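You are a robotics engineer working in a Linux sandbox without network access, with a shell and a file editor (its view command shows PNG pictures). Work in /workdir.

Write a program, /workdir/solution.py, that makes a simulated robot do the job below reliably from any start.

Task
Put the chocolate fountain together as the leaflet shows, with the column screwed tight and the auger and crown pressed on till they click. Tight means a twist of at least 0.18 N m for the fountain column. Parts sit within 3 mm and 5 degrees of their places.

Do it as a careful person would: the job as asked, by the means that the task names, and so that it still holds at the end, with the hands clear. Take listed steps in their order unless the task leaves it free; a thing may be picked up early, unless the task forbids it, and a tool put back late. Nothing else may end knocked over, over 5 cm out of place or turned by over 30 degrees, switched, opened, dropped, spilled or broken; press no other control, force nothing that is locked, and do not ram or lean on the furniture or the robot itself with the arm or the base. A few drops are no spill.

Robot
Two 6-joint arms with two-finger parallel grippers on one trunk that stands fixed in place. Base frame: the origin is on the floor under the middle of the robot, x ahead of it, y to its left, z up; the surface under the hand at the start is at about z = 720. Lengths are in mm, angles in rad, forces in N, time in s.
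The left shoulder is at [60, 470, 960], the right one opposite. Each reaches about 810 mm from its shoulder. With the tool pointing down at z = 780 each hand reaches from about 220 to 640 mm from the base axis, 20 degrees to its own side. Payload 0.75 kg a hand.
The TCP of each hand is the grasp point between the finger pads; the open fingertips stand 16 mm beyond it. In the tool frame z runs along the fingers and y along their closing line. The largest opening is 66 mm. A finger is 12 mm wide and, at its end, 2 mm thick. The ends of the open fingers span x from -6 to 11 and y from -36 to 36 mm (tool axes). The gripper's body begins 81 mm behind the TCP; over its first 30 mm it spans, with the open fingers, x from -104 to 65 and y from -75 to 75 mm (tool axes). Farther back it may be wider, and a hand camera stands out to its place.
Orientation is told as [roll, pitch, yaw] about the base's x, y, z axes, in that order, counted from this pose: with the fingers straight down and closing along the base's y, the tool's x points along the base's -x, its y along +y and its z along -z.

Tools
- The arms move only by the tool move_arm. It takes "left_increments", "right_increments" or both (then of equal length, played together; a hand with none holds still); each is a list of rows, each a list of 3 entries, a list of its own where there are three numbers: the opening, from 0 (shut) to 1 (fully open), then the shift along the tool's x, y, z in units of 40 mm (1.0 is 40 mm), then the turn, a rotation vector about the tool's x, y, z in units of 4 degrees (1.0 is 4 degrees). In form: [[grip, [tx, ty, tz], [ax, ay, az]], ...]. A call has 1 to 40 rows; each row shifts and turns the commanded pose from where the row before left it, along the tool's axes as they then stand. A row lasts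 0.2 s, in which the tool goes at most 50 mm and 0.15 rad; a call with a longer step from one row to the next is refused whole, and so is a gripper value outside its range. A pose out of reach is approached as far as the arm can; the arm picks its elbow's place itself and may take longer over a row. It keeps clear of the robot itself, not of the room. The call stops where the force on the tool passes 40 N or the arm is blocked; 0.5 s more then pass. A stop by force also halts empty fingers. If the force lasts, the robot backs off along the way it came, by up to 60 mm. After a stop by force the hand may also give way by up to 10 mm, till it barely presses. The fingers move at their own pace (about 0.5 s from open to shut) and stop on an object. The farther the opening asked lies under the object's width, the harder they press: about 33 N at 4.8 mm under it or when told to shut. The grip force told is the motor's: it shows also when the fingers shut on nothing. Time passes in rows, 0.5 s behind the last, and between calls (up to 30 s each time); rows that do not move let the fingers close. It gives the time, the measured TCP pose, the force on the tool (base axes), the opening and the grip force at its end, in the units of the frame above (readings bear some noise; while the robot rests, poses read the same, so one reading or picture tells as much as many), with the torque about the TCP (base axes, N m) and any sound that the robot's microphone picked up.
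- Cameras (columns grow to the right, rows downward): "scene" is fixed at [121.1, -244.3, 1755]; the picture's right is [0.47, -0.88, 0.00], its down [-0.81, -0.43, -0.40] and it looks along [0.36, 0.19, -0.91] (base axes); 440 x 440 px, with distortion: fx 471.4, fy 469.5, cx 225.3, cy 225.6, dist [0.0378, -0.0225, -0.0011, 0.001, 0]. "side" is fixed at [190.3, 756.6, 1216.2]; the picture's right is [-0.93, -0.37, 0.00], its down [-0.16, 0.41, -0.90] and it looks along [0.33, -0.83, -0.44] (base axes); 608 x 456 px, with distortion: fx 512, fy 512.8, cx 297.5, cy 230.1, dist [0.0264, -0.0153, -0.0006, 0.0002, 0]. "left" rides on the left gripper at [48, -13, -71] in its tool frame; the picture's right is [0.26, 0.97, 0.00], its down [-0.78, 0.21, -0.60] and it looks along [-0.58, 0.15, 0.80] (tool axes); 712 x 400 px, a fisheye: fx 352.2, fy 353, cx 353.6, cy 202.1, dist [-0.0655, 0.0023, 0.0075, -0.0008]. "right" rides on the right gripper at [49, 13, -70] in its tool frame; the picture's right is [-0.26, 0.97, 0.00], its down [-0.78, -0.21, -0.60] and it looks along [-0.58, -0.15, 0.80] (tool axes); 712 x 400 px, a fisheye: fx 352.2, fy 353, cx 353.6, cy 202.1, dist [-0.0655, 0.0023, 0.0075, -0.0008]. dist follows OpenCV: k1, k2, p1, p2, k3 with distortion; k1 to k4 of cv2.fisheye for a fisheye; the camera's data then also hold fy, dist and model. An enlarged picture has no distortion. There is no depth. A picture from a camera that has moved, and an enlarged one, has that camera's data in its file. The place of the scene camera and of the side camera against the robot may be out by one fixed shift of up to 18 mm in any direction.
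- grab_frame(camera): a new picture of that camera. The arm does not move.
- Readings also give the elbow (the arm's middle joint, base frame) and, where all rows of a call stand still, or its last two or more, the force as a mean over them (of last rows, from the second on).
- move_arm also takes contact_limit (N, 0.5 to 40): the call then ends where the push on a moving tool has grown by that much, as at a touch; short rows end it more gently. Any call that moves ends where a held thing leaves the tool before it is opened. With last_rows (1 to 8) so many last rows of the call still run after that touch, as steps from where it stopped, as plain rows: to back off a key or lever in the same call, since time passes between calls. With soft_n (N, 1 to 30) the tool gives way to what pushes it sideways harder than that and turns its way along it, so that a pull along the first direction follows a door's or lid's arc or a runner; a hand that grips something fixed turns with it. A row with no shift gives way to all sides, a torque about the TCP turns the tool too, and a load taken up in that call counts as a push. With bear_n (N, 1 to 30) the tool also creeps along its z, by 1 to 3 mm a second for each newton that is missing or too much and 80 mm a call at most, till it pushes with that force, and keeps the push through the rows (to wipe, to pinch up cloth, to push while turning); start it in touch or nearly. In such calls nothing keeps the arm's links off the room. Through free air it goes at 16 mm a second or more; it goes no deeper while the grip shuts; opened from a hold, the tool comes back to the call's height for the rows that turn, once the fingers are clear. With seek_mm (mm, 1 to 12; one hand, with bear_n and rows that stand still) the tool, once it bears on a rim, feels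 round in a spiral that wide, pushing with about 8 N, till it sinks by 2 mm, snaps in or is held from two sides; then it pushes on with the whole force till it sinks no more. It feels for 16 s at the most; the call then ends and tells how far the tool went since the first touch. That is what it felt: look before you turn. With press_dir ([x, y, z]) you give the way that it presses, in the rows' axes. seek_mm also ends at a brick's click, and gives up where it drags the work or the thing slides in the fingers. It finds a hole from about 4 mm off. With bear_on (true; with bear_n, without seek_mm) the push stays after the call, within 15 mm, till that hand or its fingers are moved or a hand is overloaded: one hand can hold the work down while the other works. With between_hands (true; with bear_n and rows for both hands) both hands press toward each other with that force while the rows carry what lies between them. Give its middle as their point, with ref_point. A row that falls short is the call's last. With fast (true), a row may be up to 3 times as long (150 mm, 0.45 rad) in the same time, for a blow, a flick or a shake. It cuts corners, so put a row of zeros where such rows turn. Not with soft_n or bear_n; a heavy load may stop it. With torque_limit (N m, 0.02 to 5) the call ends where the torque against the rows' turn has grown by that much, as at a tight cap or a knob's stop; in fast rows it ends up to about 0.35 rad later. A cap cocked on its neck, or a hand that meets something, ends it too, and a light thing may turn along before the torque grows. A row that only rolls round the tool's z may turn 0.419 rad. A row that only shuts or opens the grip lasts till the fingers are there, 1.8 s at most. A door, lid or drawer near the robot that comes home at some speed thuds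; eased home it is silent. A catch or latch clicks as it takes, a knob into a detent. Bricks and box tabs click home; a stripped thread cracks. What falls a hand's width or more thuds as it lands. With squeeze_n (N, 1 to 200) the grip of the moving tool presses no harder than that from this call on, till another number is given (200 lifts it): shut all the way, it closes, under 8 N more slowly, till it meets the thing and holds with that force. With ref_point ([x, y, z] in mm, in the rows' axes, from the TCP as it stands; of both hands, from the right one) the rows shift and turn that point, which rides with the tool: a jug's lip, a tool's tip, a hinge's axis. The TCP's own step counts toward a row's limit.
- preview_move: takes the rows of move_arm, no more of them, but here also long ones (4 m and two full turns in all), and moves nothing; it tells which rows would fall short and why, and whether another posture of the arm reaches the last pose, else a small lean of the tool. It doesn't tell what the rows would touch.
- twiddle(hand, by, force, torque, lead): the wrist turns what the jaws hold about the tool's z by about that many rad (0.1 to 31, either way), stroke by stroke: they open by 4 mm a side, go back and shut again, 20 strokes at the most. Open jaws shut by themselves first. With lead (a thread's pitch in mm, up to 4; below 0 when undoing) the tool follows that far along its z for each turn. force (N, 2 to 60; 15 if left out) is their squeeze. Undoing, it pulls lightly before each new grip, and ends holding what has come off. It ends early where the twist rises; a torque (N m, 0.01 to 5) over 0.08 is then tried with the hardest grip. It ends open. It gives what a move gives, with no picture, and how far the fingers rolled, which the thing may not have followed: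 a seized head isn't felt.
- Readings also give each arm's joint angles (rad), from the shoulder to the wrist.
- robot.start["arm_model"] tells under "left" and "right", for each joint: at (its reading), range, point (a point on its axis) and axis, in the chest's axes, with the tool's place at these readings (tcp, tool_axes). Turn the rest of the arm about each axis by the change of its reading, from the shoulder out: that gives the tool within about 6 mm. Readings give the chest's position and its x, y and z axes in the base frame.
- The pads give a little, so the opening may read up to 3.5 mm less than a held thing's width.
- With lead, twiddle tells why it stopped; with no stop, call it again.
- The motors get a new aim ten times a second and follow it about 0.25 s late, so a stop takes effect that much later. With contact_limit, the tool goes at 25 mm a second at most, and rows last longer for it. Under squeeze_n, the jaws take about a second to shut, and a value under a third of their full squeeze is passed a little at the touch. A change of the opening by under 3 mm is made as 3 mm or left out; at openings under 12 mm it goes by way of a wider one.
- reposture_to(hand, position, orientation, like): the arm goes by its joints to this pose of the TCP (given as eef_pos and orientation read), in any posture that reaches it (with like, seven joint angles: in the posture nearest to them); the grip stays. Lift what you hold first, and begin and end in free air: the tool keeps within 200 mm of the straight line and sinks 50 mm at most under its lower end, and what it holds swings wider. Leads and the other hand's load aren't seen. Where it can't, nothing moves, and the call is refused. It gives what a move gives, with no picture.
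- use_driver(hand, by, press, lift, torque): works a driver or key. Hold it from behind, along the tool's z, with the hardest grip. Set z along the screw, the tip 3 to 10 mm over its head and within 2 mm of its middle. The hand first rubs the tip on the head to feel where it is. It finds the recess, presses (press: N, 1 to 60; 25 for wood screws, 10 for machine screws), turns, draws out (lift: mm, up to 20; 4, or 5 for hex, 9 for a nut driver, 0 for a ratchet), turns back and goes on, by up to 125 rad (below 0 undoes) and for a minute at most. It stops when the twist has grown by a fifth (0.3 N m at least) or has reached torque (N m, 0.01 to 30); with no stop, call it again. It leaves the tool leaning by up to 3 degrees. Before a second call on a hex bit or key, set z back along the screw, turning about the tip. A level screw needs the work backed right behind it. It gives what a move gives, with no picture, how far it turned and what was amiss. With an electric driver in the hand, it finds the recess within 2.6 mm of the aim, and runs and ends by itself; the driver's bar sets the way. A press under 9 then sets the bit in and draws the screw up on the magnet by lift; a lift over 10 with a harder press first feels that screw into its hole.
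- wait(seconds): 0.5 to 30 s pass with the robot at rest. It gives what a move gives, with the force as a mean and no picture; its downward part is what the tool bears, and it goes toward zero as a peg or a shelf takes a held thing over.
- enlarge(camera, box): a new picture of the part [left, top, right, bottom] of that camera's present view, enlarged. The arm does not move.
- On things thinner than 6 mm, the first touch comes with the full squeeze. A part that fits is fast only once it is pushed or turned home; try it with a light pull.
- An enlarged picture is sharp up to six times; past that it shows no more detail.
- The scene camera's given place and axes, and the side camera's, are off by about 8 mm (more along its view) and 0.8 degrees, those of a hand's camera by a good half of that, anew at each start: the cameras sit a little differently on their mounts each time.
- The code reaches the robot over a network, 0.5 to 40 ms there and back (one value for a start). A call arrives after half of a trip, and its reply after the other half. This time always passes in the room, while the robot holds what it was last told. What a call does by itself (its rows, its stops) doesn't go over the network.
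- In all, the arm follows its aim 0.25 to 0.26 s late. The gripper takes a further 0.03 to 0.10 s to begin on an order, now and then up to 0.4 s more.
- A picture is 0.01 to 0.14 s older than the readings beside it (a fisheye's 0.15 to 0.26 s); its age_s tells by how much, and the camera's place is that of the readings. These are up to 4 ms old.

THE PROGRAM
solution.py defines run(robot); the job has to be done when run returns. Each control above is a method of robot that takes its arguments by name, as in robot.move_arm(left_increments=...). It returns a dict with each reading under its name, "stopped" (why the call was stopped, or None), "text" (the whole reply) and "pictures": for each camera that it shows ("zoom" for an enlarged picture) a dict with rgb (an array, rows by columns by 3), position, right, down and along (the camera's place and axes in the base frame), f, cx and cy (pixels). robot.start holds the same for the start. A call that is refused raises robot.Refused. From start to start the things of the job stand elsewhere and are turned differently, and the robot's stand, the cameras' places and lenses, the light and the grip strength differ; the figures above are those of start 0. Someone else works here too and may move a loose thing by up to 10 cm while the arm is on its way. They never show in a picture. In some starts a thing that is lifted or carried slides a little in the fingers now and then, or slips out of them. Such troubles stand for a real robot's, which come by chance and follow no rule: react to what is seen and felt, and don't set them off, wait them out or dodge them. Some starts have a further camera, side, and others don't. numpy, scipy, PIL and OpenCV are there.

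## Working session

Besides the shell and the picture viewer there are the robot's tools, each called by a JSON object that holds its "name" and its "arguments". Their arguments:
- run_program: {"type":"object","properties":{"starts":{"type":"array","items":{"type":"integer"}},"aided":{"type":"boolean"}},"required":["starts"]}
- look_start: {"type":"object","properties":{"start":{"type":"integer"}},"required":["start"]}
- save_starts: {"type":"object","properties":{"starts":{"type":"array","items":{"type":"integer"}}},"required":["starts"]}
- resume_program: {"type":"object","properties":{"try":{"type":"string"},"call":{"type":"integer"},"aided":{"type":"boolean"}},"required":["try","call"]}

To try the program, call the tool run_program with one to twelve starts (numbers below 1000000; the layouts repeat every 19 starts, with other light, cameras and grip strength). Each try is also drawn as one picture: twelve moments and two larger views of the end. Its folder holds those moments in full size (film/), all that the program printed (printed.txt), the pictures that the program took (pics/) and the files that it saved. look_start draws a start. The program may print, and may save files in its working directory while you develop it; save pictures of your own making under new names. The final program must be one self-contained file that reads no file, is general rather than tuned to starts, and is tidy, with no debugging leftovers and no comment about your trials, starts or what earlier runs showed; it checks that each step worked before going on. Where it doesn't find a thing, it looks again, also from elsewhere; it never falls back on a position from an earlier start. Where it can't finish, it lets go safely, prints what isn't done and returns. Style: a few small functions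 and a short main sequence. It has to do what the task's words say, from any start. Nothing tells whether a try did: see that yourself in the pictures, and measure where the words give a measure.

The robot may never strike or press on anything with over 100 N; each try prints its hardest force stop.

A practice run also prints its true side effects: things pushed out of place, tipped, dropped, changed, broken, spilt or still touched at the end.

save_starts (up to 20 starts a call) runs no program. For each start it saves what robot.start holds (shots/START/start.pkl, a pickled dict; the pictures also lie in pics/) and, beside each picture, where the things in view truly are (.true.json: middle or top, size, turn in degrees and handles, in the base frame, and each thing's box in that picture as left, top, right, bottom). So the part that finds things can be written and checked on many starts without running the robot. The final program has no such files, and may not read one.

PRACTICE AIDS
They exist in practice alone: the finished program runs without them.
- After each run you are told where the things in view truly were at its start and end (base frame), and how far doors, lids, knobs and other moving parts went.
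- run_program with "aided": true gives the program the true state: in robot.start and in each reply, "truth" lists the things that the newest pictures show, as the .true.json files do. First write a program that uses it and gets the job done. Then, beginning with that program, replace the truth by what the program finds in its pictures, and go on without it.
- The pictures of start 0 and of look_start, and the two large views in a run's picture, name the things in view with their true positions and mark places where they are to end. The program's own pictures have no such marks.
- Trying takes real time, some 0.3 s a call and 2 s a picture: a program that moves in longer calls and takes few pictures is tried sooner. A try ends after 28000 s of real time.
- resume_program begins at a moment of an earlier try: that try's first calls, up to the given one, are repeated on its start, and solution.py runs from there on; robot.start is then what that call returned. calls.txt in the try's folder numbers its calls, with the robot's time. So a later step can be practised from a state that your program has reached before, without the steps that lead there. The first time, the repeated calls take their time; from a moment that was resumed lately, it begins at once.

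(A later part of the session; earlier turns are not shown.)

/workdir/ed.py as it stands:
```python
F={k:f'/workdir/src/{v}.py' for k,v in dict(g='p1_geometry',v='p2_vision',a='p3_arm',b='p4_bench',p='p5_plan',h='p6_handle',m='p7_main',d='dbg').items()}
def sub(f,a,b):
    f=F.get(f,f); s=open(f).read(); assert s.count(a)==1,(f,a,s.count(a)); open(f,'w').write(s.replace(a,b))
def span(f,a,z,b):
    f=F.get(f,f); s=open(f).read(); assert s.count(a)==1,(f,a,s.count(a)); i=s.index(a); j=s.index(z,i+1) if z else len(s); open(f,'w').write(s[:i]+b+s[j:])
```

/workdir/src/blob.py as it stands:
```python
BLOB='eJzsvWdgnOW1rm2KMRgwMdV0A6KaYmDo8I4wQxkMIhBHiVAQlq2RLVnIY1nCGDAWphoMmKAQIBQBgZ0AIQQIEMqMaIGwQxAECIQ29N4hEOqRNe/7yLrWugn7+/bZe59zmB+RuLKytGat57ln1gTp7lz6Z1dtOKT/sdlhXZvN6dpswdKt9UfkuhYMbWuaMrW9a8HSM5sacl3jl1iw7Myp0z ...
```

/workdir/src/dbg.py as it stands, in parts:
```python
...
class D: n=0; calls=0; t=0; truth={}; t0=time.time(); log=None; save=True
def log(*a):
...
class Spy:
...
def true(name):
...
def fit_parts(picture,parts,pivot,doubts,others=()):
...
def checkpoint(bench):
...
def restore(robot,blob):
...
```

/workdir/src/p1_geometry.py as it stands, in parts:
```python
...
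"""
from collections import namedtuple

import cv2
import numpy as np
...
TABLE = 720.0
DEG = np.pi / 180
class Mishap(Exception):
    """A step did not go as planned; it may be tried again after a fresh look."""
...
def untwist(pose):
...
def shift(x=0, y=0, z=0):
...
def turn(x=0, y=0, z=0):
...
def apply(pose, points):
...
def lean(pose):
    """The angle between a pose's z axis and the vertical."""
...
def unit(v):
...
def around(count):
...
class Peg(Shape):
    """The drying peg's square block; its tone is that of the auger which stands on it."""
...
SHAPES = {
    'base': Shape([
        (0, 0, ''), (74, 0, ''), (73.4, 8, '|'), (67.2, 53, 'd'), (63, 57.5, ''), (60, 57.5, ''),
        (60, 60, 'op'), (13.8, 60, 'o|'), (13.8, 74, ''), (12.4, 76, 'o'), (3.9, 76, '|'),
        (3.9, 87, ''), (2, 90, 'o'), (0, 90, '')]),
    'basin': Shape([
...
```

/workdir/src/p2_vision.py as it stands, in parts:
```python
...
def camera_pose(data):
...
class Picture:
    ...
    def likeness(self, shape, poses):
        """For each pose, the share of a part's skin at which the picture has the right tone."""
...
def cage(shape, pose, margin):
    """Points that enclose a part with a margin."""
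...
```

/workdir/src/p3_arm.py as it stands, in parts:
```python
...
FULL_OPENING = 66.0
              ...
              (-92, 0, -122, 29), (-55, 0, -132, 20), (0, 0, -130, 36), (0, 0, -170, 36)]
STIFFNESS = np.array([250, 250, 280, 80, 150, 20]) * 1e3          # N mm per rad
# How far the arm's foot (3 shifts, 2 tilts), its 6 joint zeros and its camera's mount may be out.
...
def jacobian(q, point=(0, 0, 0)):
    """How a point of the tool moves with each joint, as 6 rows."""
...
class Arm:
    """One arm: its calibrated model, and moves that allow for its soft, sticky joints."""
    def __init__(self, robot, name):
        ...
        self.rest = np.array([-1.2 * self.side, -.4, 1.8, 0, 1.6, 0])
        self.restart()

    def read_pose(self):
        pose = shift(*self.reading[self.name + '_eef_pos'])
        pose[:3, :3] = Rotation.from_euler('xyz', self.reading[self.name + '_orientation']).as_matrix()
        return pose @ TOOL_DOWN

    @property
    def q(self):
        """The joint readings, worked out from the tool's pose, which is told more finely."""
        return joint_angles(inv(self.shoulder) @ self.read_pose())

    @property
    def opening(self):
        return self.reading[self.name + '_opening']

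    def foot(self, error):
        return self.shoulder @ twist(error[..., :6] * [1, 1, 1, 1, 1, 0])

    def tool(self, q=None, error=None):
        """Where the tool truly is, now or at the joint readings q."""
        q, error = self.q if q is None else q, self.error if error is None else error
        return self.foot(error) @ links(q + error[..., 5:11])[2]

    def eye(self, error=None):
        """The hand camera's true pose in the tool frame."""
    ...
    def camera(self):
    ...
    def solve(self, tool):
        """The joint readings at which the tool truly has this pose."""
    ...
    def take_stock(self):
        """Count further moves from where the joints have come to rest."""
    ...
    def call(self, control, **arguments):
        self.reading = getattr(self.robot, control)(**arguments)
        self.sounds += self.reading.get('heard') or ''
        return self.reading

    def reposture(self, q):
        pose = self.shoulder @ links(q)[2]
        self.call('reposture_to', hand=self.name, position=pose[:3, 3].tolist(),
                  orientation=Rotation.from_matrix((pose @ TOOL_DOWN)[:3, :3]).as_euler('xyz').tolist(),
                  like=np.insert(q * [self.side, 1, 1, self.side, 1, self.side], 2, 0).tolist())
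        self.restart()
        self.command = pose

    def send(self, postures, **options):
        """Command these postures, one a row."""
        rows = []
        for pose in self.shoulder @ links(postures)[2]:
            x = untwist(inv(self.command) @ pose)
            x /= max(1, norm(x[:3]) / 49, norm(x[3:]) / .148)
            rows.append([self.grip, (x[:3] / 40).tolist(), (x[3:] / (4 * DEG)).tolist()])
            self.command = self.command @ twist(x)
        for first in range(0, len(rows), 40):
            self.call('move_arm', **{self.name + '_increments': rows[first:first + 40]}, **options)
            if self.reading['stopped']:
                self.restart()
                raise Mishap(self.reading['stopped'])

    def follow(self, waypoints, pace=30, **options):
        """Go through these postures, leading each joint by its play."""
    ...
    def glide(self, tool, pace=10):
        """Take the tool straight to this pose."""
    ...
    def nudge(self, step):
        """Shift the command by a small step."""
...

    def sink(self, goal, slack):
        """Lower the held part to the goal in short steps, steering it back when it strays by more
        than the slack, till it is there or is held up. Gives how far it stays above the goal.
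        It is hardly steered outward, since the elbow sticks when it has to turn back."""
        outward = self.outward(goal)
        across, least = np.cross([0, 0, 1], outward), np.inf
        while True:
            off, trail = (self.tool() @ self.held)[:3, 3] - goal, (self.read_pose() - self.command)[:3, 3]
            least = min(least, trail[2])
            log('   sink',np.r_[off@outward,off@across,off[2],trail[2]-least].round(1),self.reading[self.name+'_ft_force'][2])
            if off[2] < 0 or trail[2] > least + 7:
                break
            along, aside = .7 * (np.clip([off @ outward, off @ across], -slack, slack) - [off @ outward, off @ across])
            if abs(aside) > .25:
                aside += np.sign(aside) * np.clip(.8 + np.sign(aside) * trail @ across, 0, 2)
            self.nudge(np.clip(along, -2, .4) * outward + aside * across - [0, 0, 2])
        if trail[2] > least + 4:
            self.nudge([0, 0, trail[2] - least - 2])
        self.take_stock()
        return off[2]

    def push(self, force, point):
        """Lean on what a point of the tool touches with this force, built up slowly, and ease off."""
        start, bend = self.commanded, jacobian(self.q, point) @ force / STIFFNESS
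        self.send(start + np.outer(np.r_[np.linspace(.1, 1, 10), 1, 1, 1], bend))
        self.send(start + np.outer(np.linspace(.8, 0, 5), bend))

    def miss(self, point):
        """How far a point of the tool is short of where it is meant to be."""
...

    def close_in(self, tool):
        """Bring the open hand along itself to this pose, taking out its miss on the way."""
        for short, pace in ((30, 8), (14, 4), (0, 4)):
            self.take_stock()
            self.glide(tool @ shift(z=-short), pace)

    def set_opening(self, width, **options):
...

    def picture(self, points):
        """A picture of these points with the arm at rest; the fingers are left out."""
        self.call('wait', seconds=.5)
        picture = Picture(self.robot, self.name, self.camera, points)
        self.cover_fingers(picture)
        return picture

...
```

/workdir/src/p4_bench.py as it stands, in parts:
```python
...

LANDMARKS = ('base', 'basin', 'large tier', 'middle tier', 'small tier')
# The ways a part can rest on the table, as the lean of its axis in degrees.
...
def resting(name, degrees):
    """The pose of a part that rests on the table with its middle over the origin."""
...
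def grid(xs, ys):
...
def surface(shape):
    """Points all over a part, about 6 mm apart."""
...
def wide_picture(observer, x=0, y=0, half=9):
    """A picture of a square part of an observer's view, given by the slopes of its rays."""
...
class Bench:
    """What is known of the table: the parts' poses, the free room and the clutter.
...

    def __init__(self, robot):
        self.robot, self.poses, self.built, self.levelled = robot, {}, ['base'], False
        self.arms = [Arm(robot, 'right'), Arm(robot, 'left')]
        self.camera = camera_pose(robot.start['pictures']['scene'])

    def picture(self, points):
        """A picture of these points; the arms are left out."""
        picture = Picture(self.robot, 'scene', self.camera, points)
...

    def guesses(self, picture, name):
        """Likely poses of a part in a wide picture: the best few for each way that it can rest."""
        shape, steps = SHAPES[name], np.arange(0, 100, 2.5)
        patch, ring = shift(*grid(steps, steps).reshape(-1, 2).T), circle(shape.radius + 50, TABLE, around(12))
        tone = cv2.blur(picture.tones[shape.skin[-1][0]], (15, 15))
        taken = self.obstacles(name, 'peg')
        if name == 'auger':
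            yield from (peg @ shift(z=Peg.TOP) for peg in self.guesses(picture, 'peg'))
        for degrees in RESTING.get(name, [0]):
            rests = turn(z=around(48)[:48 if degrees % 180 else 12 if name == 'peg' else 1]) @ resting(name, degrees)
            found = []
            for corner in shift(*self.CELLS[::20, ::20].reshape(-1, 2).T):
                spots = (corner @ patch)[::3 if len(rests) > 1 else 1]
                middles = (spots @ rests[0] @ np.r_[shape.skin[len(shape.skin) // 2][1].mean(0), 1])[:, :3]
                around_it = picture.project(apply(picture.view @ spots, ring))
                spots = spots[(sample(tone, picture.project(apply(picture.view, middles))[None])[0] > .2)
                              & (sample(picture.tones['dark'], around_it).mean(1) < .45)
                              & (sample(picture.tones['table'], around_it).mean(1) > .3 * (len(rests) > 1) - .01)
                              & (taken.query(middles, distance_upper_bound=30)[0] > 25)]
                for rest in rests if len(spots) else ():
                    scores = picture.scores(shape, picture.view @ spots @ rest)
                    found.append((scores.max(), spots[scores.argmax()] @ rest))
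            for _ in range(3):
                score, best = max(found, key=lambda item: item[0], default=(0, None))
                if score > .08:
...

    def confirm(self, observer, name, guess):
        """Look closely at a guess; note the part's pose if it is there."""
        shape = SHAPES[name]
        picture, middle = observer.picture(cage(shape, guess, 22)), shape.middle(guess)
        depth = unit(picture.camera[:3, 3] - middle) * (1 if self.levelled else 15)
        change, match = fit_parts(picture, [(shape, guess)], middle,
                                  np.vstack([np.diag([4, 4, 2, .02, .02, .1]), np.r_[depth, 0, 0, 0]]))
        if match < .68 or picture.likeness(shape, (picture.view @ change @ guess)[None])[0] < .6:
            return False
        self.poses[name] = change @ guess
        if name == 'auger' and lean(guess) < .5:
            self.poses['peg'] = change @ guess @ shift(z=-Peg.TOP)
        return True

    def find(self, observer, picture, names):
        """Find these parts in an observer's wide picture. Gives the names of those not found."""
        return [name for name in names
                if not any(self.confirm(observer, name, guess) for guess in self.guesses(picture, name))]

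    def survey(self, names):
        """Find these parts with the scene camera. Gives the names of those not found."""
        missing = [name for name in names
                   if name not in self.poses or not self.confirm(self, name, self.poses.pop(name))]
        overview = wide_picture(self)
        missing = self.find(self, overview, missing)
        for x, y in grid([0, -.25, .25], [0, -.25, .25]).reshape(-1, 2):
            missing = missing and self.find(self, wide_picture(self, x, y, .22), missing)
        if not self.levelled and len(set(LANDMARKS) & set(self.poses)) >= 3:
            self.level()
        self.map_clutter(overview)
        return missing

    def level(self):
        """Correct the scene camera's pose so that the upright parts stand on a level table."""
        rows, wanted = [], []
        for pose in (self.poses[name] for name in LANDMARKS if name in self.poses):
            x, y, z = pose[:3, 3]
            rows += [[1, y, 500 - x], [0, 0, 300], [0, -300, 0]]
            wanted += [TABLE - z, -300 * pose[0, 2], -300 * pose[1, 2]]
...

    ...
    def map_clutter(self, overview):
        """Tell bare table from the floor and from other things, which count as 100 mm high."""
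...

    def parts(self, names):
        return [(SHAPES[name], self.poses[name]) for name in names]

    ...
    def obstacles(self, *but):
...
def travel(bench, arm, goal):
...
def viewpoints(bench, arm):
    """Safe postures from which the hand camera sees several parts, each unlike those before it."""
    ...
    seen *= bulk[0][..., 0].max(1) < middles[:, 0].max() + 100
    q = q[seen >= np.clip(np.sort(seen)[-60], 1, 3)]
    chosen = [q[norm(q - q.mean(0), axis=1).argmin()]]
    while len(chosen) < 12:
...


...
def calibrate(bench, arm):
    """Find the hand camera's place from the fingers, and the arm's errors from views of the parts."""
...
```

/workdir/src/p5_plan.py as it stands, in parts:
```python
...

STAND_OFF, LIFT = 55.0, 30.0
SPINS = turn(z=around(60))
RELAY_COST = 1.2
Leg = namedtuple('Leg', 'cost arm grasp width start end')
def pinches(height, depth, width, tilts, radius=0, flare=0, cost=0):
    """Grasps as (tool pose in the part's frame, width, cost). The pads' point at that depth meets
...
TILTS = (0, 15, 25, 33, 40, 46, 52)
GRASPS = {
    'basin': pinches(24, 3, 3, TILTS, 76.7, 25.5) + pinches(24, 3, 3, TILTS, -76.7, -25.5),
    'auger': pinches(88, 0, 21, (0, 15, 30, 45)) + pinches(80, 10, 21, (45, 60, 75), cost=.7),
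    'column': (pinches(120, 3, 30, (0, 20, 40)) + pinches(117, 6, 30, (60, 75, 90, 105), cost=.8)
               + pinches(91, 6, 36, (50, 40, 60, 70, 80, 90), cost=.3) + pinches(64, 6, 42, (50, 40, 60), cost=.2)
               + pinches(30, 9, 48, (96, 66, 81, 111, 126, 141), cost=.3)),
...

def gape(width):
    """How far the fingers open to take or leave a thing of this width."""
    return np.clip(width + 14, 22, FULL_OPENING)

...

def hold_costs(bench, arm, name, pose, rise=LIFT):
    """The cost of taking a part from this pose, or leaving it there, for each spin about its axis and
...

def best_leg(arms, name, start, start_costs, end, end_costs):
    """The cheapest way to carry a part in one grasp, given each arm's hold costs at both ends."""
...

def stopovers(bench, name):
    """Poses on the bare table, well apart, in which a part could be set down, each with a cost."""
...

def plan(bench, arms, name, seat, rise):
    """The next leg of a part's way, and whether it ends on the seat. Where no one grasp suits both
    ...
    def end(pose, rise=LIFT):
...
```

View /workdir/tmp/a.png

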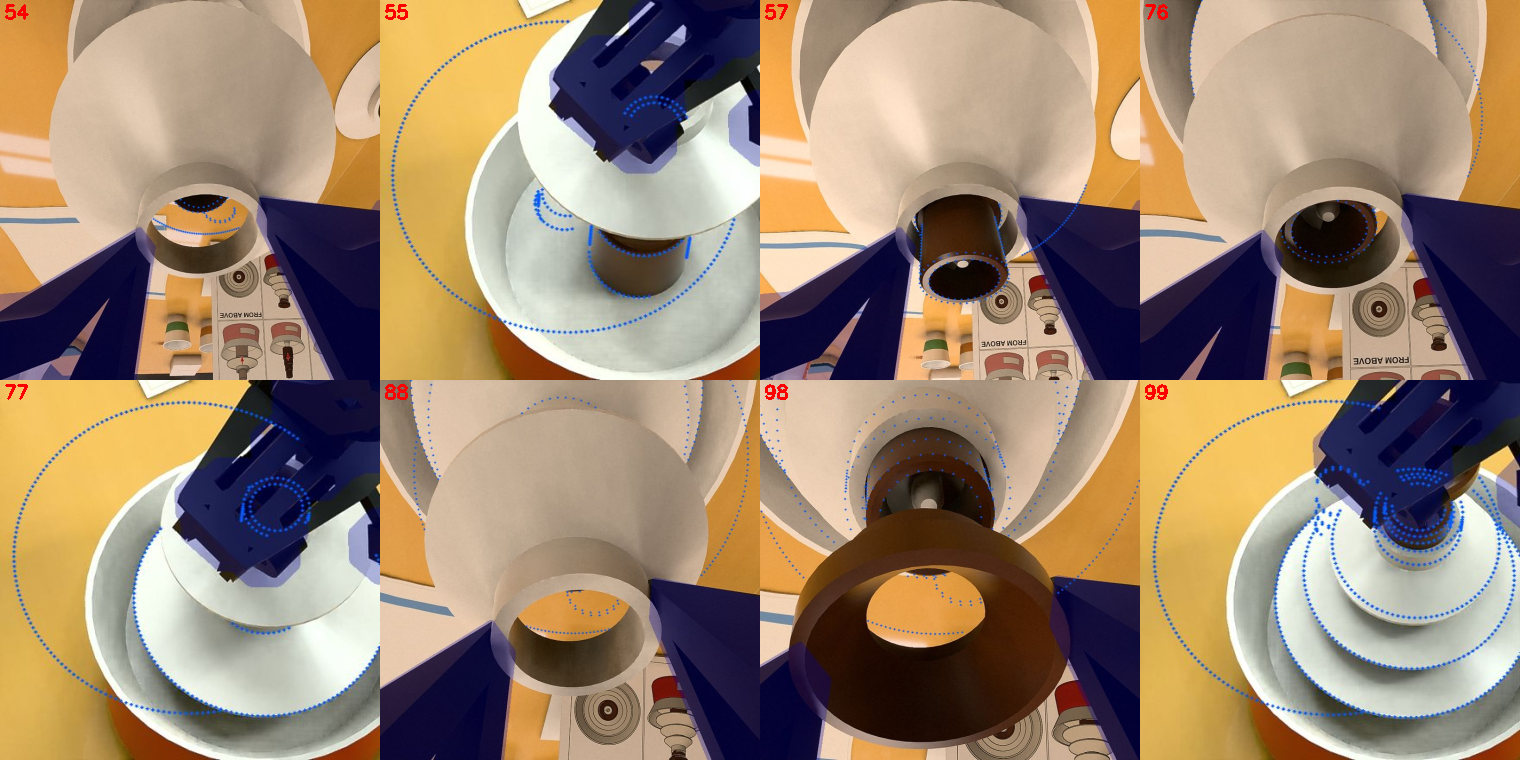

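```bash
cd /workdir && python3 - <<'E'
from ed import *
# ---- arm
sub('a',"STIFFNESS = np.array([250, 250, 280, 80, 150, 20]) * 1e3","STIFFNESS = np.array([250, 250, 280, 80, 150, 10]) * 1e3")
sub('a','''    def foot(self, error):''','''    @property
    def resistance(self):
        """The torque (N m) against turning clockwise, from the motors' reading and the last joint's wind-up."""
        share, wind_up = -self.tool()[2, 2], (self.commanded - self.q)[5] * STIFFNESS[5] / 1e3
        return (self.reading[self.name + '_moment'][2] + share * wind_up) / (1 + share ** 2)

    @property
    def load_pose(self):
        return self.tool() @ self.held

    def foot(self, error):''')
sub('a','''        self.reading = getattr(self.robot, control)(**arguments)
''','''        try:
            self.reading = getattr(self.robot, control)(**arguments)
        except self.robot.Refused as refusal:
            raise Mishap(str(refusal)) from refusal
''')
span('a','    def sink(','    def close_in','''    def sink(self, goal, slack):
        """Lower the held part to the goal in short steps, steering it back when it strays by more
        than the slack, till it is there or is held up. Gives how far it stays above the goal.
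        It is hardly steered outward, since the elbow sticks when it has to turn back."""
        outward, heights = self.outward(goal), [np.inf] * 5
        axes = np.array([outward, np.cross([0, 0, 1], outward), [0, 0, 1]])
        while True:
            off, trail = axes @ (self.load_pose[:3, 3] - goal), axes @ (self.read_pose() - self.command)[:3, 3]
            held_up = heights[-5] - off[2] < 2 or self.reading[self.name + '_ft_force'][2] > 15
            if off[2] < 0 or held_up:
                break
            heights.append(off[2])
            along, aside, _ = .7 * (np.clip(off, -slack, slack) - off)
            if abs(aside) > .25:
                aside += np.sign(aside) * np.clip(.8 + np.sign(aside) * trail[1], 0, 2)
            self.nudge([np.clip(along, -2, .4), np.clip(aside, -3, 3), -2] @ axes)
        if held_up:
            self.nudge([0, 0, 6])
        self.take_stock()
        return off[2]

    def bear(self, force, point=(0, 0, 0)):
        """Make a point of the tool press down so much harder, slowly, by winding up the joints."""
        start, wind_up = self.commanded, jacobian(self.q, point) @ [0, 0, -force] / STIFFNESS
        self.trim = self.trim + wind_up
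        self.send(start + np.outer(np.r_[np.linspace(0, 1, 2 + int(abs(force) / 3))[1:], 1], wind_up))

''')
# ---- bench
span('b','    def __init__(self, robot):','    def picture(','''    def __init__(self, robot):
        self.robot, self.arms = robot, [Arm(robot, 'right'), Arm(robot, 'left')]
        self.camera, self.levelled = camera_pose(robot.start['pictures']['scene']), False
        self.poses, self.built, self.lost = {}, ['base'], []
        self.bare, self.clutter = None, None

''')
sub('b','''    def guesses(self, picture, name):''','''    @property
    def fountain(self):
        """The part by which the fountain, as far as it is built, is known."""
        return self.built[:2][-1]

    def guesses(self, picture, name):''')
sub('b',"taken = self.obstacles(name, 'peg')","taken = self.obstacles(*self.lost, *self.built * (name in self.built), 'peg')\n        raised = shift(z=SEATS[name] if name in self.built else 0)")
sub('b',"""            rests = turn(z=around(48)[:48 if degrees % 180 else 12 if name == 'peg' else 1]) @ resting(name, degrees)
            found = []
""","""            headings = turn(z=around(48)[:48 if degrees % 180 else 12 if name == 'peg' else 1])
            rests, found = raised @ headings @ resting(name, degrees), []
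""")
span('b','    def confirm(','    def level(','''    def confirm(self, observer, name, guess):
        """Look closely at a guess; note the pose of the part, or of the whole fountain, if it is there."""
        shape, group = SHAPES[name], {name: guess}
        if name in self.built[1:]:
            group = {part: guess @ inv(self.poses[name]) @ self.poses[part] for part in self.built}
        picture, middle = observer.picture(cage(shape, guess, 22)), shape.middle(guess)
        depth = unit(picture.camera[:3, 3] - middle) * (1 if self.levelled else 15)
        change, match = fit_parts(picture, [(SHAPES[part], pose) for part, pose in group.items()], middle,
                                  np.vstack([np.diag([4, 4, 2, .02, .02, .1]), np.r_[depth, 0, 0, 0]]),
                                  self.parts(set(self.poses) - {*group, *self.lost, 'peg', 'auger'}))
        if match < .62 or picture.likeness(shape, (picture.view @ change @ guess)[None])[0] < .6:
            return False
        self.poses.update({part: change @ pose for part, pose in group.items()})
        if name == 'auger' and lean(guess) < .2 and abs(guess[2, 3] - TABLE - Peg.TOP) < 7:
            self.poses['peg'] = change @ guess @ shift(z=-Peg.TOP)
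        return True

    def find(self, observer, picture):
        """Look for the lost parts in an observer's wide picture."""
        for name in list(self.lost):
            if any(self.confirm(observer, name, guess) for guess in self.guesses(picture, name)):
                self.lost.remove(name)

    def survey(self):
        """See with the scene camera where the fountain and the parts on the table are now."""
        names = [self.fountain] + [name for name in (*LANDMARKS, 'crown', 'column', 'auger')
                                   if name not in (*self.built, *(arm.load for arm in self.arms))]
        self.lost = [name for name in names if not (name in self.poses and self.confirm(self, name, self.poses[name]))]
        overview = wide_picture(self)
        self.find(self, overview)
        for x, y in grid([0, -.25, .25], [0, -.25, .25]).reshape(-1, 2):
            if self.lost:
                self.find(self, wide_picture(self, x, y, .22))
        if not self.levelled and len(set(LANDMARKS) & set(self.poses)) >= 3:
            self.level()
        self.map_clutter(overview)

''')
sub('b',"LANDMARKS = (","""# The height of each part's place over the underside of the base.
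SEATS = {'base': 0, 'basin': 60, 'auger': 76, 'column': 63.6,
         'large tier': 97.6, 'middle tier': 125.6, 'small tier': 151.6, 'crown': 187.2}
LANDMARKS = (""")
sub('b','''    def parts(self, names):''','''    def seat(self, name):
        """The upright pose in which a part belongs: on the column once that is there, else on the base."""
        x, y = self.poses['base'][:2, 3]
        if 'column' in self.built:
            x, y = (self.poses['column'] @ shift(z=100))[:2, 3]
        return shift(x, y, self.poses['base'][2, 3] + SEATS[name])

    def rise(self, name, pose):
        """How far a part has to rise from this pose to be well clear of what is in or around it."""
        part, others = apply(pose, surface(SHAPES[name])), self.obstacles(name).data
        near = cKDTree(part[:, :2]).query(others[:, :2], distance_upper_bound=12)[0] < 12
        return max(others[near, 2].max(initial=0) - part[:, 2].min(), 5) + 25

    def parts(self, names):''')
# ---- plan
sub('p',"STAND_OFF, LIFT = 55.0, 30.0","STAND_OFF = 55.0")
sub('p',"pinches(24, 3, 3, TILTS, 76.7, 25.5) + pinches(24, 3, 3, TILTS, -76.7, -25.5)","pinches(22, 3, 3, TILTS, 75.7, 25.5) + pinches(22, 3, 3, TILTS, -75.7, -25.5)")
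span('p','def hold_costs','    tools = ','''def hold_costs(bench, arm, name, pose, choices, rise):
    """The cost of taking a part from this pose, or leaving it there, for each spin about its axis and
    each choice of grasp. The part rises straight up; the open hand backs off along itself."""
    grasps, widths, costs = map(np.array, zip(*choices))
''')
span('p','def best_leg','def stopovers','''def station(bench, name, pose):
    """A pose of a part, with the hold costs there for each arm, spin and grasp."""
    rise = bench.rise(name, pose)
    return pose, np.array([hold_costs(bench, arm, name, pose, GRASPS[name], rise) for arm in bench.arms])


def best_leg(bench, name, start, end):
    """The cheapest way to carry a part from one station to another in one grasp."""
    costs = start[1].min(1) + end[1].min(1)
    a, k = np.unravel_index(costs.argmin(), costs.shape)
    return Leg(costs[a, k], bench.arms[a], *GRASPS[name][k][:2],
               *(pose @ SPINS[holds[a, :, k].argmin()] for pose, holds in (start, end)))


''')
span('p','def plan(',None,'''def relay(bench, later, name, limit):
    """The first leg of the cheapest way to a part's seat by way of the table, where it can be taken anew
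    or by the other hand, or None. The second leg is taken when the bench is as later shows it."""
    here, there, best = station(bench, name, bench.poses[name]), station(later, name, later.seat(name)), None
    for pose, cost in stopovers(bench, name):
        if RELAY_COST + cost + here[1].min() + there[1].min() < limit:
            stop = station(bench, name, pose)
            first = best_leg(bench, name, here, stop)
            second = best_leg(later, name, stop if later is bench else station(later, name, pose), there)
            total = RELAY_COST + cost + first.cost + second.cost
            if total < limit:
                best, limit = first._replace(cost=total), total
    return best


def plan(bench, name):
    """The next leg of a part's way, and whether it ends on the seat."""
    direct = best_leg(bench, name, station(bench, name, bench.poses[name]), station(bench, name, bench.seat(name)))
    leg = relay(bench, bench, name, direct.cost)
    return leg or direct, not leg


def foreseen(bench, name):
    """The bench as it will be when it is this part's turn."""
    later = copy(bench)
    later.poses = {**bench.poses, **{part: bench.seat(part) for part in list(SEATS)[:list(SEATS).index(name)]}}
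    return later


def parking(bench, arm):
    """The pose on the table in which the held part is best put down."""
    choices = [(inv(arm.held), arm.opening, 0)]
    options = [(cost + hold_costs(bench, arm, arm.load, pose, choices, 30)[:, 0], pose)
               for pose, cost in stopovers(bench, arm.load)]
    costs, pose = min(options, key=lambda option: option[0].min(), default=(np.full(1, np.inf), None))
    if not np.isfinite(costs.min()):
        raise Mishap(f'there is nowhere to put the {arm.load} down')
    return pose @ SPINS[costs.argmin()]


def best_stroke(bench):
    """A leg that turns the column clockwise where it stands, as far as is easy, and the angle of that turn."""
    pose, options = shift(*bench.poses['column'][:3, 3]), []
    costs = np.array([hold_costs(bench, arm, 'column', pose, TWISTS, 5) for arm in bench.arms])
    for count in (30, 24, 18, 14, 10, 7, 4):
        worst = np.max([np.roll(costs, i, 1) for i in range(count + 1)], 0) + 12 / count
        options.append((worst.min(), count, *np.unravel_index(worst.argmin(), worst.shape)))
    cost, count, a, i, k = min(options)
    return (Leg(cost, bench.arms[a], *TWISTS[k][:2], pose @ SPINS[i], pose @ SPINS[i - count]),
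            2 * np.pi * count / len(SPINS))
''')
sub('p','''

def gape(''','''TWISTS = pinches(120, 3, 30, (0, 20, 30, 40, 50, 60, 70))


def gape(''')
sub('g',"from collections import namedtuple\n","from collections import namedtuple\nfrom copy import copy\n")
E
cat > src/p6_handle.py <<'E'
# ---------------------------------------------------------------- handling

# The heights over its seat at which each part comes to an edge that it has to pass.
EDGES = {'basin': [16], 'auger': [14], 'column': [120, 14], 'large tier': [84, 28], 'middle tier': [56, 26],
         'small tier': [30], 'crown': [8.5]}
THREAD_PITCH = 3.0
TIGHT = .24          # N m over the torque of free turning


def spun_like(pose, other):
    """The pose, turned about its own axis to face as the other does."""
    x, y = (inv(pose) @ other)[:2, 0]
    return pose @ turn(z=np.arctan2(y, x))


def see_load(bench, arm):
    """Measure how the part lies in the hand; it may have slid or swung between the pads."""
    tool, shape = arm.tool(), SHAPES[arm.load]
    picture, axes = arm.picture(cage(shape, arm.load_pose, 20)), block_diag(tool[:3, :3].T, tool[:3, :3].T)
    fits = [fit_parts(picture, [(shape, arm.load_pose)], tool[:3, 3],
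                      np.diag([slid, 1.5, slid, .05, slid / 30, .05]) @ axes, bench.parts(bench.built))
            for slid in (2, 6, 14)]
    change, match = fits[np.argmax([match - .04 * rank for rank, (_, match) in enumerate(fits)])]
    if match < .55:
        raise Mishap(f'the {arm.load} is not seen in the hand')
    arm.held = inv(tool) @ spun_like(change @ arm.load_pose, arm.load_pose)


def see_fountain(bench, observer, others):
    """Measure where the fountain stands, and then, more finely, its base or column, which takes the
    next part. Tells whether the observer sees it."""
    mate = 'column' if 'column' in bench.built else 'base'
    picture = observer.picture(np.vstack([cage(*part, 10) for part in bench.parts(bench.built)]))
    change, match = fit_parts(picture, bench.parts(bench.built), bench.poses['base'][:3, 3],
                              np.diag([3, 3, 1, .002, .002, .002]), others)
    if match < .55:
        return False
    for name in bench.built:
        bench.poses[name] = shift(*(change @ bench.poses[name])[:3, 3])
    change, match = fit_parts(picture, bench.parts([mate]), bench.poses[mate][:3, 3],
                              np.diag([.5, .5, .5, .002, .002, .002]), others + bench.parts(set(bench.built) - {mate}))
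    if match > .55:
        bench.poses[mate] = change @ bench.poses[mate]
    return True


def check_fountain(bench, arm, name, pose):
    """Look past a part at the fountain: with the hand camera, or else with the scene camera."""
    if not any(see_fountain(bench, observer, [(SHAPES[name], pose)]) for observer in (arm, bench)):
        raise Mishap('the fountain is not where it was')


def height_over_seat(bench, arm, name):
    """Look at a part that stands on the fountain. Gives how far it is above its seat."""
    check_fountain(bench, arm, name, bench.poses[name])
    if not any(bench.confirm(observer, name, guess) for guess in (bench.poses[name], bench.seat(name))
               for observer in (arm, bench)):
        raise Mishap(f'the {name} is not seen on the fountain')
    off = SHAPES[name].middle(bench.poses[name]) - SHAPES[name].middle(bench.seat(name))
    if norm(off[:2]) > 2.5 or lean(bench.poses[name]) > 3.5 * DEG:
        raise Mishap(f'the {name} sits askew')
    return off[2]


def reach_for(bench, name, leg):
    """Look at the part from close by and put the open fingers around it."""
    arm = leg.arm
    if not np.isfinite(leg.cost):
        raise Mishap(f'no grasp suits the {name}')
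    travel(bench, arm, arm.solve(leg.start @ leg.grasp @ shift(z=-STAND_OFF)))
    if not bench.confirm(arm, name, leg.start):
        raise Mishap(f'the {name} is not where it was')
    arm.set_opening(gape(leg.width))
    arm.close_in(spun_like(bench.poses[name], leg.start) @ leg.grasp)


def grip(arm, width):
    arm.set_opening(0)
    if not .7 * width - 1 < arm.opening < width + 7:
        raise Mishap('the fingers missed their hold')


def take(bench, name, leg):
    """Grasp the part, lift it and see how it lies in the hand."""
    arm = leg.arm
    reach_for(bench, name, leg)
    grip(arm, leg.width)
    arm.load, arm.held = name, inv(arm.tool()) @ spun_like(bench.poses[name], leg.start)
    lift(bench, arm)
    see_load(bench, arm)


def lift(bench, arm):
    arm.glide(shift(z=bench.rise(arm.load, arm.load_pose)) @ arm.tool(arm.aim), 6)


def carry(bench, arm, pose):
    """Bring the held part over this pose."""
    travel(bench, arm, arm.solve(shift(z=bench.rise(arm.load, pose)) @ pose @ inv(arm.held)))


def hover(bench, arm, pose, height):
    """Hold the part this high over a pose, a little outward of it, and see that it has not slid."""
    place = shift(*2 * arm.outward(pose[:3, 3]) + [0, 0, height]) @ pose
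    for _ in range(3):
        wanted = place @ inv(arm.held)
        arm.glide(wanted, 6)
        see_load(bench, arm)
        if norm(untwist(inv(place) @ wanted @ arm.held) * [1, 1, 1, 90, 90, 0]) < 3:
            return
        arm.glide(shift(z=12) @ place @ inv(arm.held), 6)
    raise Mishap(f'the {arm.load} keeps sliding in the hand')


def let_go(bench, arm):
    """Open the hand and back it off."""
    if arm.load:
        bench.poses[arm.load], arm.load = arm.load_pose, None
    arm.set_opening(gape(arm.opening))
    arm.take_stock()
    arm.glide(arm.tool() @ shift(z=-STAND_OFF), 8)
    arm.set_opening(FULL_OPENING)


def set_down(bench, arm, pose):
    """Put the held part on the table."""
    carry(bench, arm, pose)
    hover(bench, arm, pose, 20)
    arm.sink(pose[:3, 3] - [0, 0, .5], 3)
    let_go(bench, arm)


def pass_edge(bench, arm, seat, edge):
    """Ease the held part over an edge; where it catches, lift it and aim anew. Gives the seat."""
    for _ in range(5):
        hover(bench, arm, seat, edge + 18)
        check_fountain(bench, arm, arm.load, arm.load_pose)
        aimed, seat = seat, spun_like(bench.seat(arm.load), seat)
        if norm((seat - aimed)[:2, 3]) < 3:
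            arm.sink(seat[:3, 3] + [0, 0, edge - 4], 0)
            see_load(bench, arm)
            off = (arm.load_pose - seat)[:3, 3]
            if off[2] < edge - 2 and norm(off[:2]) < 2.5 and lean(arm.load_pose) < 3 * DEG:
                return seat
        arm.glide(shift(z=seat[2, 3] + edge + 30 - arm.load_pose[2, 3]) @ arm.tool(), 6)
    raise Mishap(f'the {arm.load} does not go on')


def press(arm):
    """Press the held part down, harder and harder, till it clicks."""
    total = 0
    for more in (12, 6, 5, 4, 3, 3, 3):
        if not arm.clicked:
            arm.bear(more, arm.held[:3, 3])
            total += more
    arm.bear(-total, arm.held[:3, 3])
    if not arm.clicked:
        raise Mishap(f'the {arm.load} did not click')


def stroke(arm, pose, grasp, span, to_go, torques):
    """Turn the gripped column clockwise, bearing down so that the base stays put, and by small steps once
    its seat is near. Adds to the list of torques felt, and tells whether they show it to be tight."""
    turned, tight = 0, False
    arm.bear(8)
    while turned < span and not tight:
        step = min(np.clip(to_go - turned - 75 * DEG, 2.5 * DEG, 30 * DEG), span - turned)
        angles = turned + np.linspace(0, step, 2 + int(step / (6.1 * DEG)))[1:]
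        arm.follow(arm.solve(shift(z=-angles * THREAD_PITCH / 2 / np.pi) @ pose @ turn(z=-angles) @ grasp), 38)
        turned += step
        torques.append(arm.resistance)
        rise = torques[-3:] - np.median(torques)
        tight = rise.mean() > TIGHT and rise.min() > .6 * TIGHT
    arm.bear(-8)
    return tight
E
cat > src/p7_main.py <<'E'
# ---------------------------------------------------------------- the job

def look_for(bench, *names):
    """Survey the table with both arms out of the way. If the fountain or one of these parts
    is not found, look for it through the hand cameras too."""
    bench.survey()
    wanted = {bench.fountain, *names}
    for arm in bench.arms:
        for q in viewpoints(bench, arm) if arm.calibrated and wanted & set(bench.lost) else ():
            if wanted & set(bench.lost):
                travel(bench, arm, q)
                bench.find(arm, wide_picture(arm, half=.75))
        retire(bench, arm)
    if wanted & set(bench.lost):
        raise Mishap('not found: ' + ', '.join(bench.lost))


def prepare(bench):
    """Find the parts and calibrate both arms."""
    look_for(bench)
    for arm in bench.arms:
        if not arm.calibrated:
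            calibrate(bench, arm)
            retire(bench, arm)


def make_room(bench, name):
    """Move a part now if the growing fountain would keep the hands from it."""
    later = foreseen(bench, name)
    leg = name not in bench.lost and relay(bench, later, name, plan(later, name)[0].cost - 1.5)
    if leg:
        take(bench, name, leg)
        set_down(bench, leg.arm, leg.end)
        retire(bench, leg.arm)
        look_for(bench, name)


def fetch(bench, name):
    """Take a part in a grasp that suits its seat, by way of the table if need be. Gives the last leg."""
    for _ in range(4):
        look_for(bench, name)
        leg, last = plan(bench, name)
        take(bench, name, leg)
        if last:
            return leg
        set_down(bench, leg.arm, leg.end)
        retire(bench, leg.arm)
    raise Mishap(f'the {name} cannot be brought to the fountain')


def put_on(bench, name):
    """Put a part on the fountain, press it home if it is one that clicks, and check how it sits."""
    leg = fetch(bench, name)
    arm, seat = leg.arm, leg.end
    carry(bench, arm, seat)
    arm.clicked = False
    for edge in EDGES[name]:
        seat = pass_edge(bench, arm, seat, edge)
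    arm.sink(seat[:3, 3] + [0, 0, .5], 1)
    if name in ('auger', 'crown'):
        press(arm)
    let_go(bench, arm)
    if height_over_seat(bench, arm, name) > (9 if name == 'column' else 2.5):
        raise Mishap(f'the {name} is not down on its seat')
    if name != 'column':
        bench.built.append(name)


def screw_tight(bench, torques):
    """Screw the column down, stroke by stroke, till it is tight."""
    look_for(bench)
    leg, span = best_stroke(bench)
    arm = leg.arm
    reach_for(bench, 'column', leg)
    for _ in range(2 + int(7 * np.pi / span)):
        to_go = height_over_seat(bench, arm, 'column') * 2 * np.pi / THREAD_PITCH
        pose = spun_like(shift(*(bench.poses['column'] @ shift(z=120))[:3, 3] - [0, 0, 120]), leg.start)
        arm.glide(pose @ leg.grasp, 4)
        grip(arm, leg.width)
        if stroke(arm, pose, leg.grasp, span, to_go, torques):
            let_go(bench, arm)
            if height_over_seat(bench, arm, 'column') > 2:
                raise Mishap('the column jams above its seat')
            bench.built.append('column')
            return
        arm.set_opening(leg.width + 24)
        arm.follow(arm.solve(pose @ turn(z=np.linspace(-span, 0, 2 + int(span / .11))) @ leg.grasp), 38)
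    raise Mishap('the column does not get tight')


def retire(bench, arm):
    if norm(arm.aim - arm.rest) > .2:
        travel(bench, arm, arm.rest)


def clear_hands(bench):
    """Put down what is still held, unless it already rests on the fountain, and take both arms away."""
    for arm in bench.arms:
        if arm.load and arm.opening > 1 and norm((arm.load_pose - bench.seat(arm.load))[:3, 3]) > 9:
            lift(bench, arm)
            carry(bench, arm, shift(z=120) @ parking(bench, arm))
            bench.survey()
            set_down(bench, arm, parking(bench, arm))
        if arm.grip < 1:
            let_go(bench, arm)
        retire(bench, arm)


def attempt(bench, step, *arguments):
    """Do a step with clear hands, again if it goes wrong. Tells whether it got done."""
    for _ in range(7):
        try:
            clear_hands(bench)
            step(bench, *arguments)
            return True
        except Mishap as mishap:
            print(f'{step.__name__}: {mishap}')
    return False


def run(robot):
    bench = Bench(robot)
    for arm in bench.arms:
        arm.reposture(arm.rest)
    if attempt(bench, prepare):
        for name in EDGES:
            attempt(bench, make_room, name)
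        for name in EDGES:
            if not (attempt(bench, put_on, name) and (name != 'column' or attempt(bench, screw_tight, []))):
                break
    attempt(bench, look_for)
    missing = [name for name in EDGES if name not in bench.built]
    print('Not done: ' + ', '.join(missing) if missing else 'The fountain is assembled.')
E
grep -n "sounds\|miss(" src/p*.py
```

```text
src/p3_arm.py:75:        self.grip, self.sounds = 1.0, ''
src/p3_arm.py:142:        self.sounds += self.reading.get('heard') or ''
```

```bash
cd /workdir && python3 - <<'E'
from ed import *
sub('a',"self.grip, self.sounds = 1.0, ''","self.grip, self.clicked = 1.0, False")
sub('a',"        self.sounds += self.reading.get('heard') or ''\n","        self.clicked |= any(sound in (self.reading.get('heard') or '') for sound in ('snap', 'click'))\n")
span('a','    def reposture','    def send','')
sub('b',"self.bare, self.clutter = None, None","self.bare, self.clutter = None, cKDTree([[0, 0, 0]])")
sub('b',"        return self.built[:2][-1]\n","        return 'basin' if 'basin' in self.built or norm(self.off_seat('basin')) < 25 else 'base'\n")
sub('b',"""taken = self.obstacles(*self.lost, *self.built * (name in self.built), 'peg')
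        raised = shift(z=SEATS[name] if name in self.built else 0)
""","""taken = self.obstacles(*self.lost, *self.built * (name == self.fountain), 'peg')
        raised = shift(z=SEATS[name] if name == self.fountain else 0)
        if name in self.poses and [name] == list(SEATS)[len(self.built):][:1]:
            yield self.seat(name)
""")
sub('b',"""        if name in self.built[1:]:
            group = {part: guess @ inv(self.poses[name]) @ self.poses[part] for part in self.built}
""","""        if name == self.fountain == 'basin':
            group = {part: guess @ inv(self.poses[name]) @ self.poses[part] for part in (*self.built, name)}
""")
sub('b',"""        change, match = fit_parts(picture, [(SHAPES[part], pose) for part, pose in group.items()], middle,
                                  np.vstack([np.diag([4, 4, 2, .02, .02, .1]), np.r_[depth, 0, 0, 0]]),
""","""        doubts = [4, 4, .01, 1e-4, 1e-4, 1e-4] if len(group) > 1 else [4, 4, 2, .03, .03, .1]
        change, match = fit_parts(picture, [(SHAPES[part], pose) for part, pose in group.items()], middle,
                                  np.vstack([np.diag(doubts), np.r_[depth, 0, 0, 0]]),
""")
sub('b','''    def rise(self''','''    def off_seat(self, name):
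        """How far a part's middle is from where it belongs."""
        if name not in self.poses or 'base' not in self.poses:
            return np.full(3, np.inf)
        return SHAPES[name].middle(self.poses[name]) - SHAPES[name].middle(self.seat(name))

    def sits(self, name):
        """Whether a part is down on its seat, or the column on its thread."""
        off = self.off_seat(name)
        return norm(off[:2]) < 2.5 and off[2] < (9 if name == 'column' else 2.5) and lean(self.poses[name]) < 4 * DEG

    def rise(self''')
sub('b',"""    q = q[seen >= np.clip(np.sort(seen)[-60], 1, 3)]
""","""    if np.count_nonzero(seen) < 60:
        raise Mishap(f'the {arm.name} hand has no view of the parts')
    q = q[seen >= min(np.sort(seen)[-60], 3)]
""")
sub('h',"'column': [120, 14]","'column': [120]")
span('h','def see_fountain','def reach_for','''def see_fountain(bench, observer, name, pose):
    """Look past the named part, which has this pose. Measure where the fountain stands, and then, more
    finely, the base or column that takes the part. Tells whether the observer sees it."""
    built, others = [part for part in bench.built if part != name], [(SHAPES[name], pose)]
    mate = 'column' if 'column' in built else 'base'
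    picture = observer.picture(np.vstack([cage(*part, 10) for part in bench.parts(built)]))
    change, match = fit_parts(picture, bench.parts(built), bench.poses['base'][:3, 3],
                              np.diag([3, 3, 1, .002, .002, .002]), others)
    if match < .55:
        return False
    for part in built:
        bench.poses[part] = shift(*(change @ bench.poses[part])[:3, 3])
    change, match = fit_parts(picture, bench.parts([mate]), bench.poses[mate][:3, 3],
                              np.diag([.5, .5, .3, .002, .002, .002]), others + bench.parts(set(built) - {mate}))
    if match > .55:
        bench.poses[mate] = change @ bench.poses[mate]
    return True


''')
sub('h',"""    hover(bench, arm, pose, 20)
""","")
sub('h',"""        check_fountain(bench, arm, arm.load, arm.load_pose)
""","""        if not any(see_fountain(bench, observer, arm.load, arm.load_pose) for observer in (arm, bench)):
            raise Mishap('the fountain is not where it was')
""")
span('h','def press','def stroke','''def press(arm):
    """Press the held part down, harder and harder, till it clicks."""
    total = 0
    for more in (12, 6, 5, 4, 3, 3, 3):
        if not arm.clicked:
            arm.bear(more, arm.held[:3, 3])
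            total += more
    arm.bear(-total, arm.held[:3, 3])


def fit_on(bench, arm, seat):
    """Lower the held part onto the fountain. It counts as built in once it clicks or is seen to sit."""
    name, arm.clicked = arm.load, False
    carry(bench, arm, seat)
    try:
        for edge in EDGES[name]:
            seat = pass_edge(bench, arm, seat, edge)
        arm.sink(seat[:3, 3] + [0, 0, .5], 1)
        if name in CLICKING:
            press(arm)
    finally:
        if name in CLICKING and arm.clicked:
            bench.built.append(name)
    let_go(bench, arm)
    see_fountain(bench, arm, name, bench.poses[name])
    if name not in CLICKING and bench.confirm(arm, name, bench.poses[name]) and bench.sits(name):
        bench.built.append(name)


''')
sub('h',"THREAD_PITCH = 3.0","CLICKING = ('auger', 'crown')\nTHREAD_PITCH = 3.0")
sub('h',"        bench.poses[arm.load], arm.load = arm.load_pose, None\n","        bench.poses[arm.load] = bench.seat(arm.load) if arm.load in bench.built else arm.load_pose\n    arm.load = None\n")
span('m','def fetch','def retire','''def put_on(bench, name):
    """Bring a part to its seat, by way of the table if no one grasp suits both ends."""
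    for _ in range(4):
        if name not in bench.built:
            look_for(bench, name)
            if name not in CLICKING and bench.sits(name):
                bench.built.append(name)
        if name in bench.built:
            return
        leg, last = plan(bench, name)
        take(bench, name, leg)
        (fit_on if last else set_down)(bench, leg.arm, leg.end)
        retire(bench, leg.arm)
    raise Mishap(f'the {name} has not got to its seat')


def thread_left(bench, arm):
    """See how far the column still stands above its seat."""
    see_fountain(bench, arm, 'column', bench.poses['column'])
    if not bench.confirm(arm, 'column', bench.poses['column']):
        raise Mishap('the column is not where it was')
    return bench.off_seat('column')[2]


def screw_tight(bench, torques):
    """Screw the column down, stroke by stroke, till it is tight."""
    look_for(bench)
    leg, span = best_stroke(bench)
    arm = leg.arm
    reach_for(bench, 'column', leg)
    for _ in range(2 + int(7 * np.pi / span)):
        to_go = thread_left(bench, arm) * 2 * np.pi / THREAD_PITCH
        pose = spun_like(shift(*(bench.poses['column'] @ shift(z=120))[:3, 3] - [0, 0, 120]), leg.start)
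        arm.glide(pose @ leg.grasp, 4)
        grip(arm, leg.width)
        if stroke(arm, pose, leg.grasp, span, to_go, torques):
            let_go(bench, arm)
            if thread_left(bench, arm) > 2:
                raise Mishap('the column jams above its seat')
            return
        arm.set_opening(leg.width + 24)
        arm.follow(arm.solve(pose @ turn(z=np.linspace(-span, 0, 2 + int(span / .11))) @ leg.grasp), 38)
    raise Mishap('the column does not get tight')


''')
sub('m','''    look_for(bench)
    for arm in bench.arms:
        if not arm.calibrated:''','''    look_for(bench)
    if not bench.levelled:
        raise Mishap('too few parts are in view')
    for arm in bench.arms:
        if not arm.calibrated:''')
sub('m',"if arm.load and arm.opening > 1 and norm((arm.load_pose - bench.seat(arm.load))[:3, 3]) > 9:","if (arm.load and arm.load not in bench.built and arm.opening > 1\n                and norm((arm.load_pose - bench.seat(arm.load))[:3, 3]) > 9):")
span('m','def run(',None,'''def run(robot):
    bench = Bench(robot)
    steps = {name: (put_on, name) for name in ('basin', 'auger', 'column')}
    steps['screwing the column tight'] = (screw_tight, [])
    steps.update({name: (put_on, name) for name in ('large tier', 'middle tier', 'small tier', 'crown')})
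    undone = list(steps)
    if attempt(bench, prepare):
        for name in EDGES:
            attempt(bench, make_room, name)
        while undone and attempt(bench, *steps[undone[0]]):
            undone.pop(0)
    if not attempt(bench, look_for):
        undone.append('the last look at the fountain')
    print('Not done: ' + ', '.join(undone) if undone else 'The fountain is assembled.')
''')
E
cat > src/dbg2.py <<'E'
def wrap(name,after=None,before=None,cls=None):
    f=getattr(cls,name) if cls else globals()[name]
    def g(*a,**k):
        if before: before(*a)
        try: r=f(*a,**k)
        except Mishap as e:
            if not hasattr(e,'told'): e.told=1; log('MISHAP',name,str(e)[:110])
            raise
        if after: after(r,*a)
        return r
    g.__name__=name
    if cls: setattr(cls,name,g)
    else: globals()[name]=g
def rel(n):
    try: return np.subtract(true(n)[0],[*true('base')[0][:2],720+SEATS[n]+SHAPES[n].height/2]).round(),true(n)[1]
    except Exception: return ()
D.goal=None
def _tr(a,*_):
    if D.goal is not None:
        o=a.outward(D.goal); off=a.load_pose[:3,3]-D.goal; log('   sink',np.r_[off@o,off@np.cross([0,0,1],o),off[2],(a.read_pose()-a.command)[2,3]].round(1),a.reading[a.name+'_ft_force'][2])
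wrap('nudge',before=_tr,cls=Arm)
def _sk(r,a,g,s): _tr(a); D.goal=None; log('sunk',a.load,(a.load_pose[:3,3]-g).round(1))
wrap('sink',_sk,lambda a,g,s:setattr(D,'goal',g),Arm)
wrap('bear',lambda r,a,f,*_:a.load and log('bear',f,a.reading[a.name+'_ft_force'],a.load_pose[2,3].round(1),a.clicked),cls=Arm)
wrap('survey',lambda r,b:log('survey lost',b.lost),cls=Bench)
wrap('plan',lambda r,b,n:log('PLAN',n,r[0].arm.name,round(r[0].cost,2),r[1],'tilt',round(180-lean(r[0].grasp)/DEG),'w',r[0].width))
wrap('take',lambda r,b,n,l:log('held',n,(untwist(l.grasp@l.arm.held)*[1,1,1,57.3,57.3,57.3]).round(1),l.arm.opening,l.arm.reading[l.arm.name+'_grip_force']))
def _sl(r,b,a):
    x=untwist(inv(D.h)@a.held)*[1,1,1,57.3,57.3,0]
    if norm(x)>4: log('SLID',a.load,x.round(1))
wrap('see_load',_sl,lambda b,a:setattr(D,'h',a.held))
wrap('hover',lambda r,b,a,p,h:log('hover',a.load,h,*rel(a.load)))
wrap('pass_edge',lambda r,b,a,p,h:log('passed',a.load,h,*rel(a.load)))
wrap('fit_on',lambda r,b,a,s:log('FITTED',D.nm,D.nm in b.built,b.off_seat(D.nm).round(1),round(lean(b.poses[D.nm])/DEG,1),*rel(D.nm)),lambda b,a,s:setattr(D,'nm',a.load))
wrap('best_stroke',lambda r,b:log('SCREW',r[0].arm.name,round(r[0].cost,2),'tilt',round(180-lean(r[0].grasp)/DEG),round(r[1]/DEG)))
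wrap('stroke',lambda r,a,p,g,s,t,T:log('stroke',round(t/DEG),r,*np.int32(np.array(T[D.k:])*100),'o',a.opening),lambda a,p,g,s,t,T:setattr(D,'k',len(T)))
wrap('thread_left',lambda r,b,a:log('left',round(r,1),true('column') and (true('column')[0][2],(true('column')[2]-true('base')[2])%360,true('base'))))
for n_ in ('put_on','screw_tight'): wrap(n_,before=lambda b,*_:checkpoint(b))
for n_ in ('clear_hands','prepare','make_room','look_for','calibrate','set_down','reach_for','carry'): wrap(n_)
_run=run
def run(robot):
    robot=Spy(robot)
    if 'BLOB' in globals():
        b=restore(robot,BLOB); globals().update(Bench=lambda r:b,prepare=lambda b:0,make_room=lambda b,n:0)
        if 'large tier' in b.built or globals().get('SCREWED'): globals().update(screw_tight=lambda b,t:0)
    _run(robot); log('END',*[(n.split()[0],*rel(n)) for n in EDGES])
E
echo './mk p1_geometry p2_vision p3_arm p4_bench p5_plan p6_handle p7_main "$@"' > mkd; chmod +x mkd; ./mkd dbg dbg2
```

```text
(no output)
```

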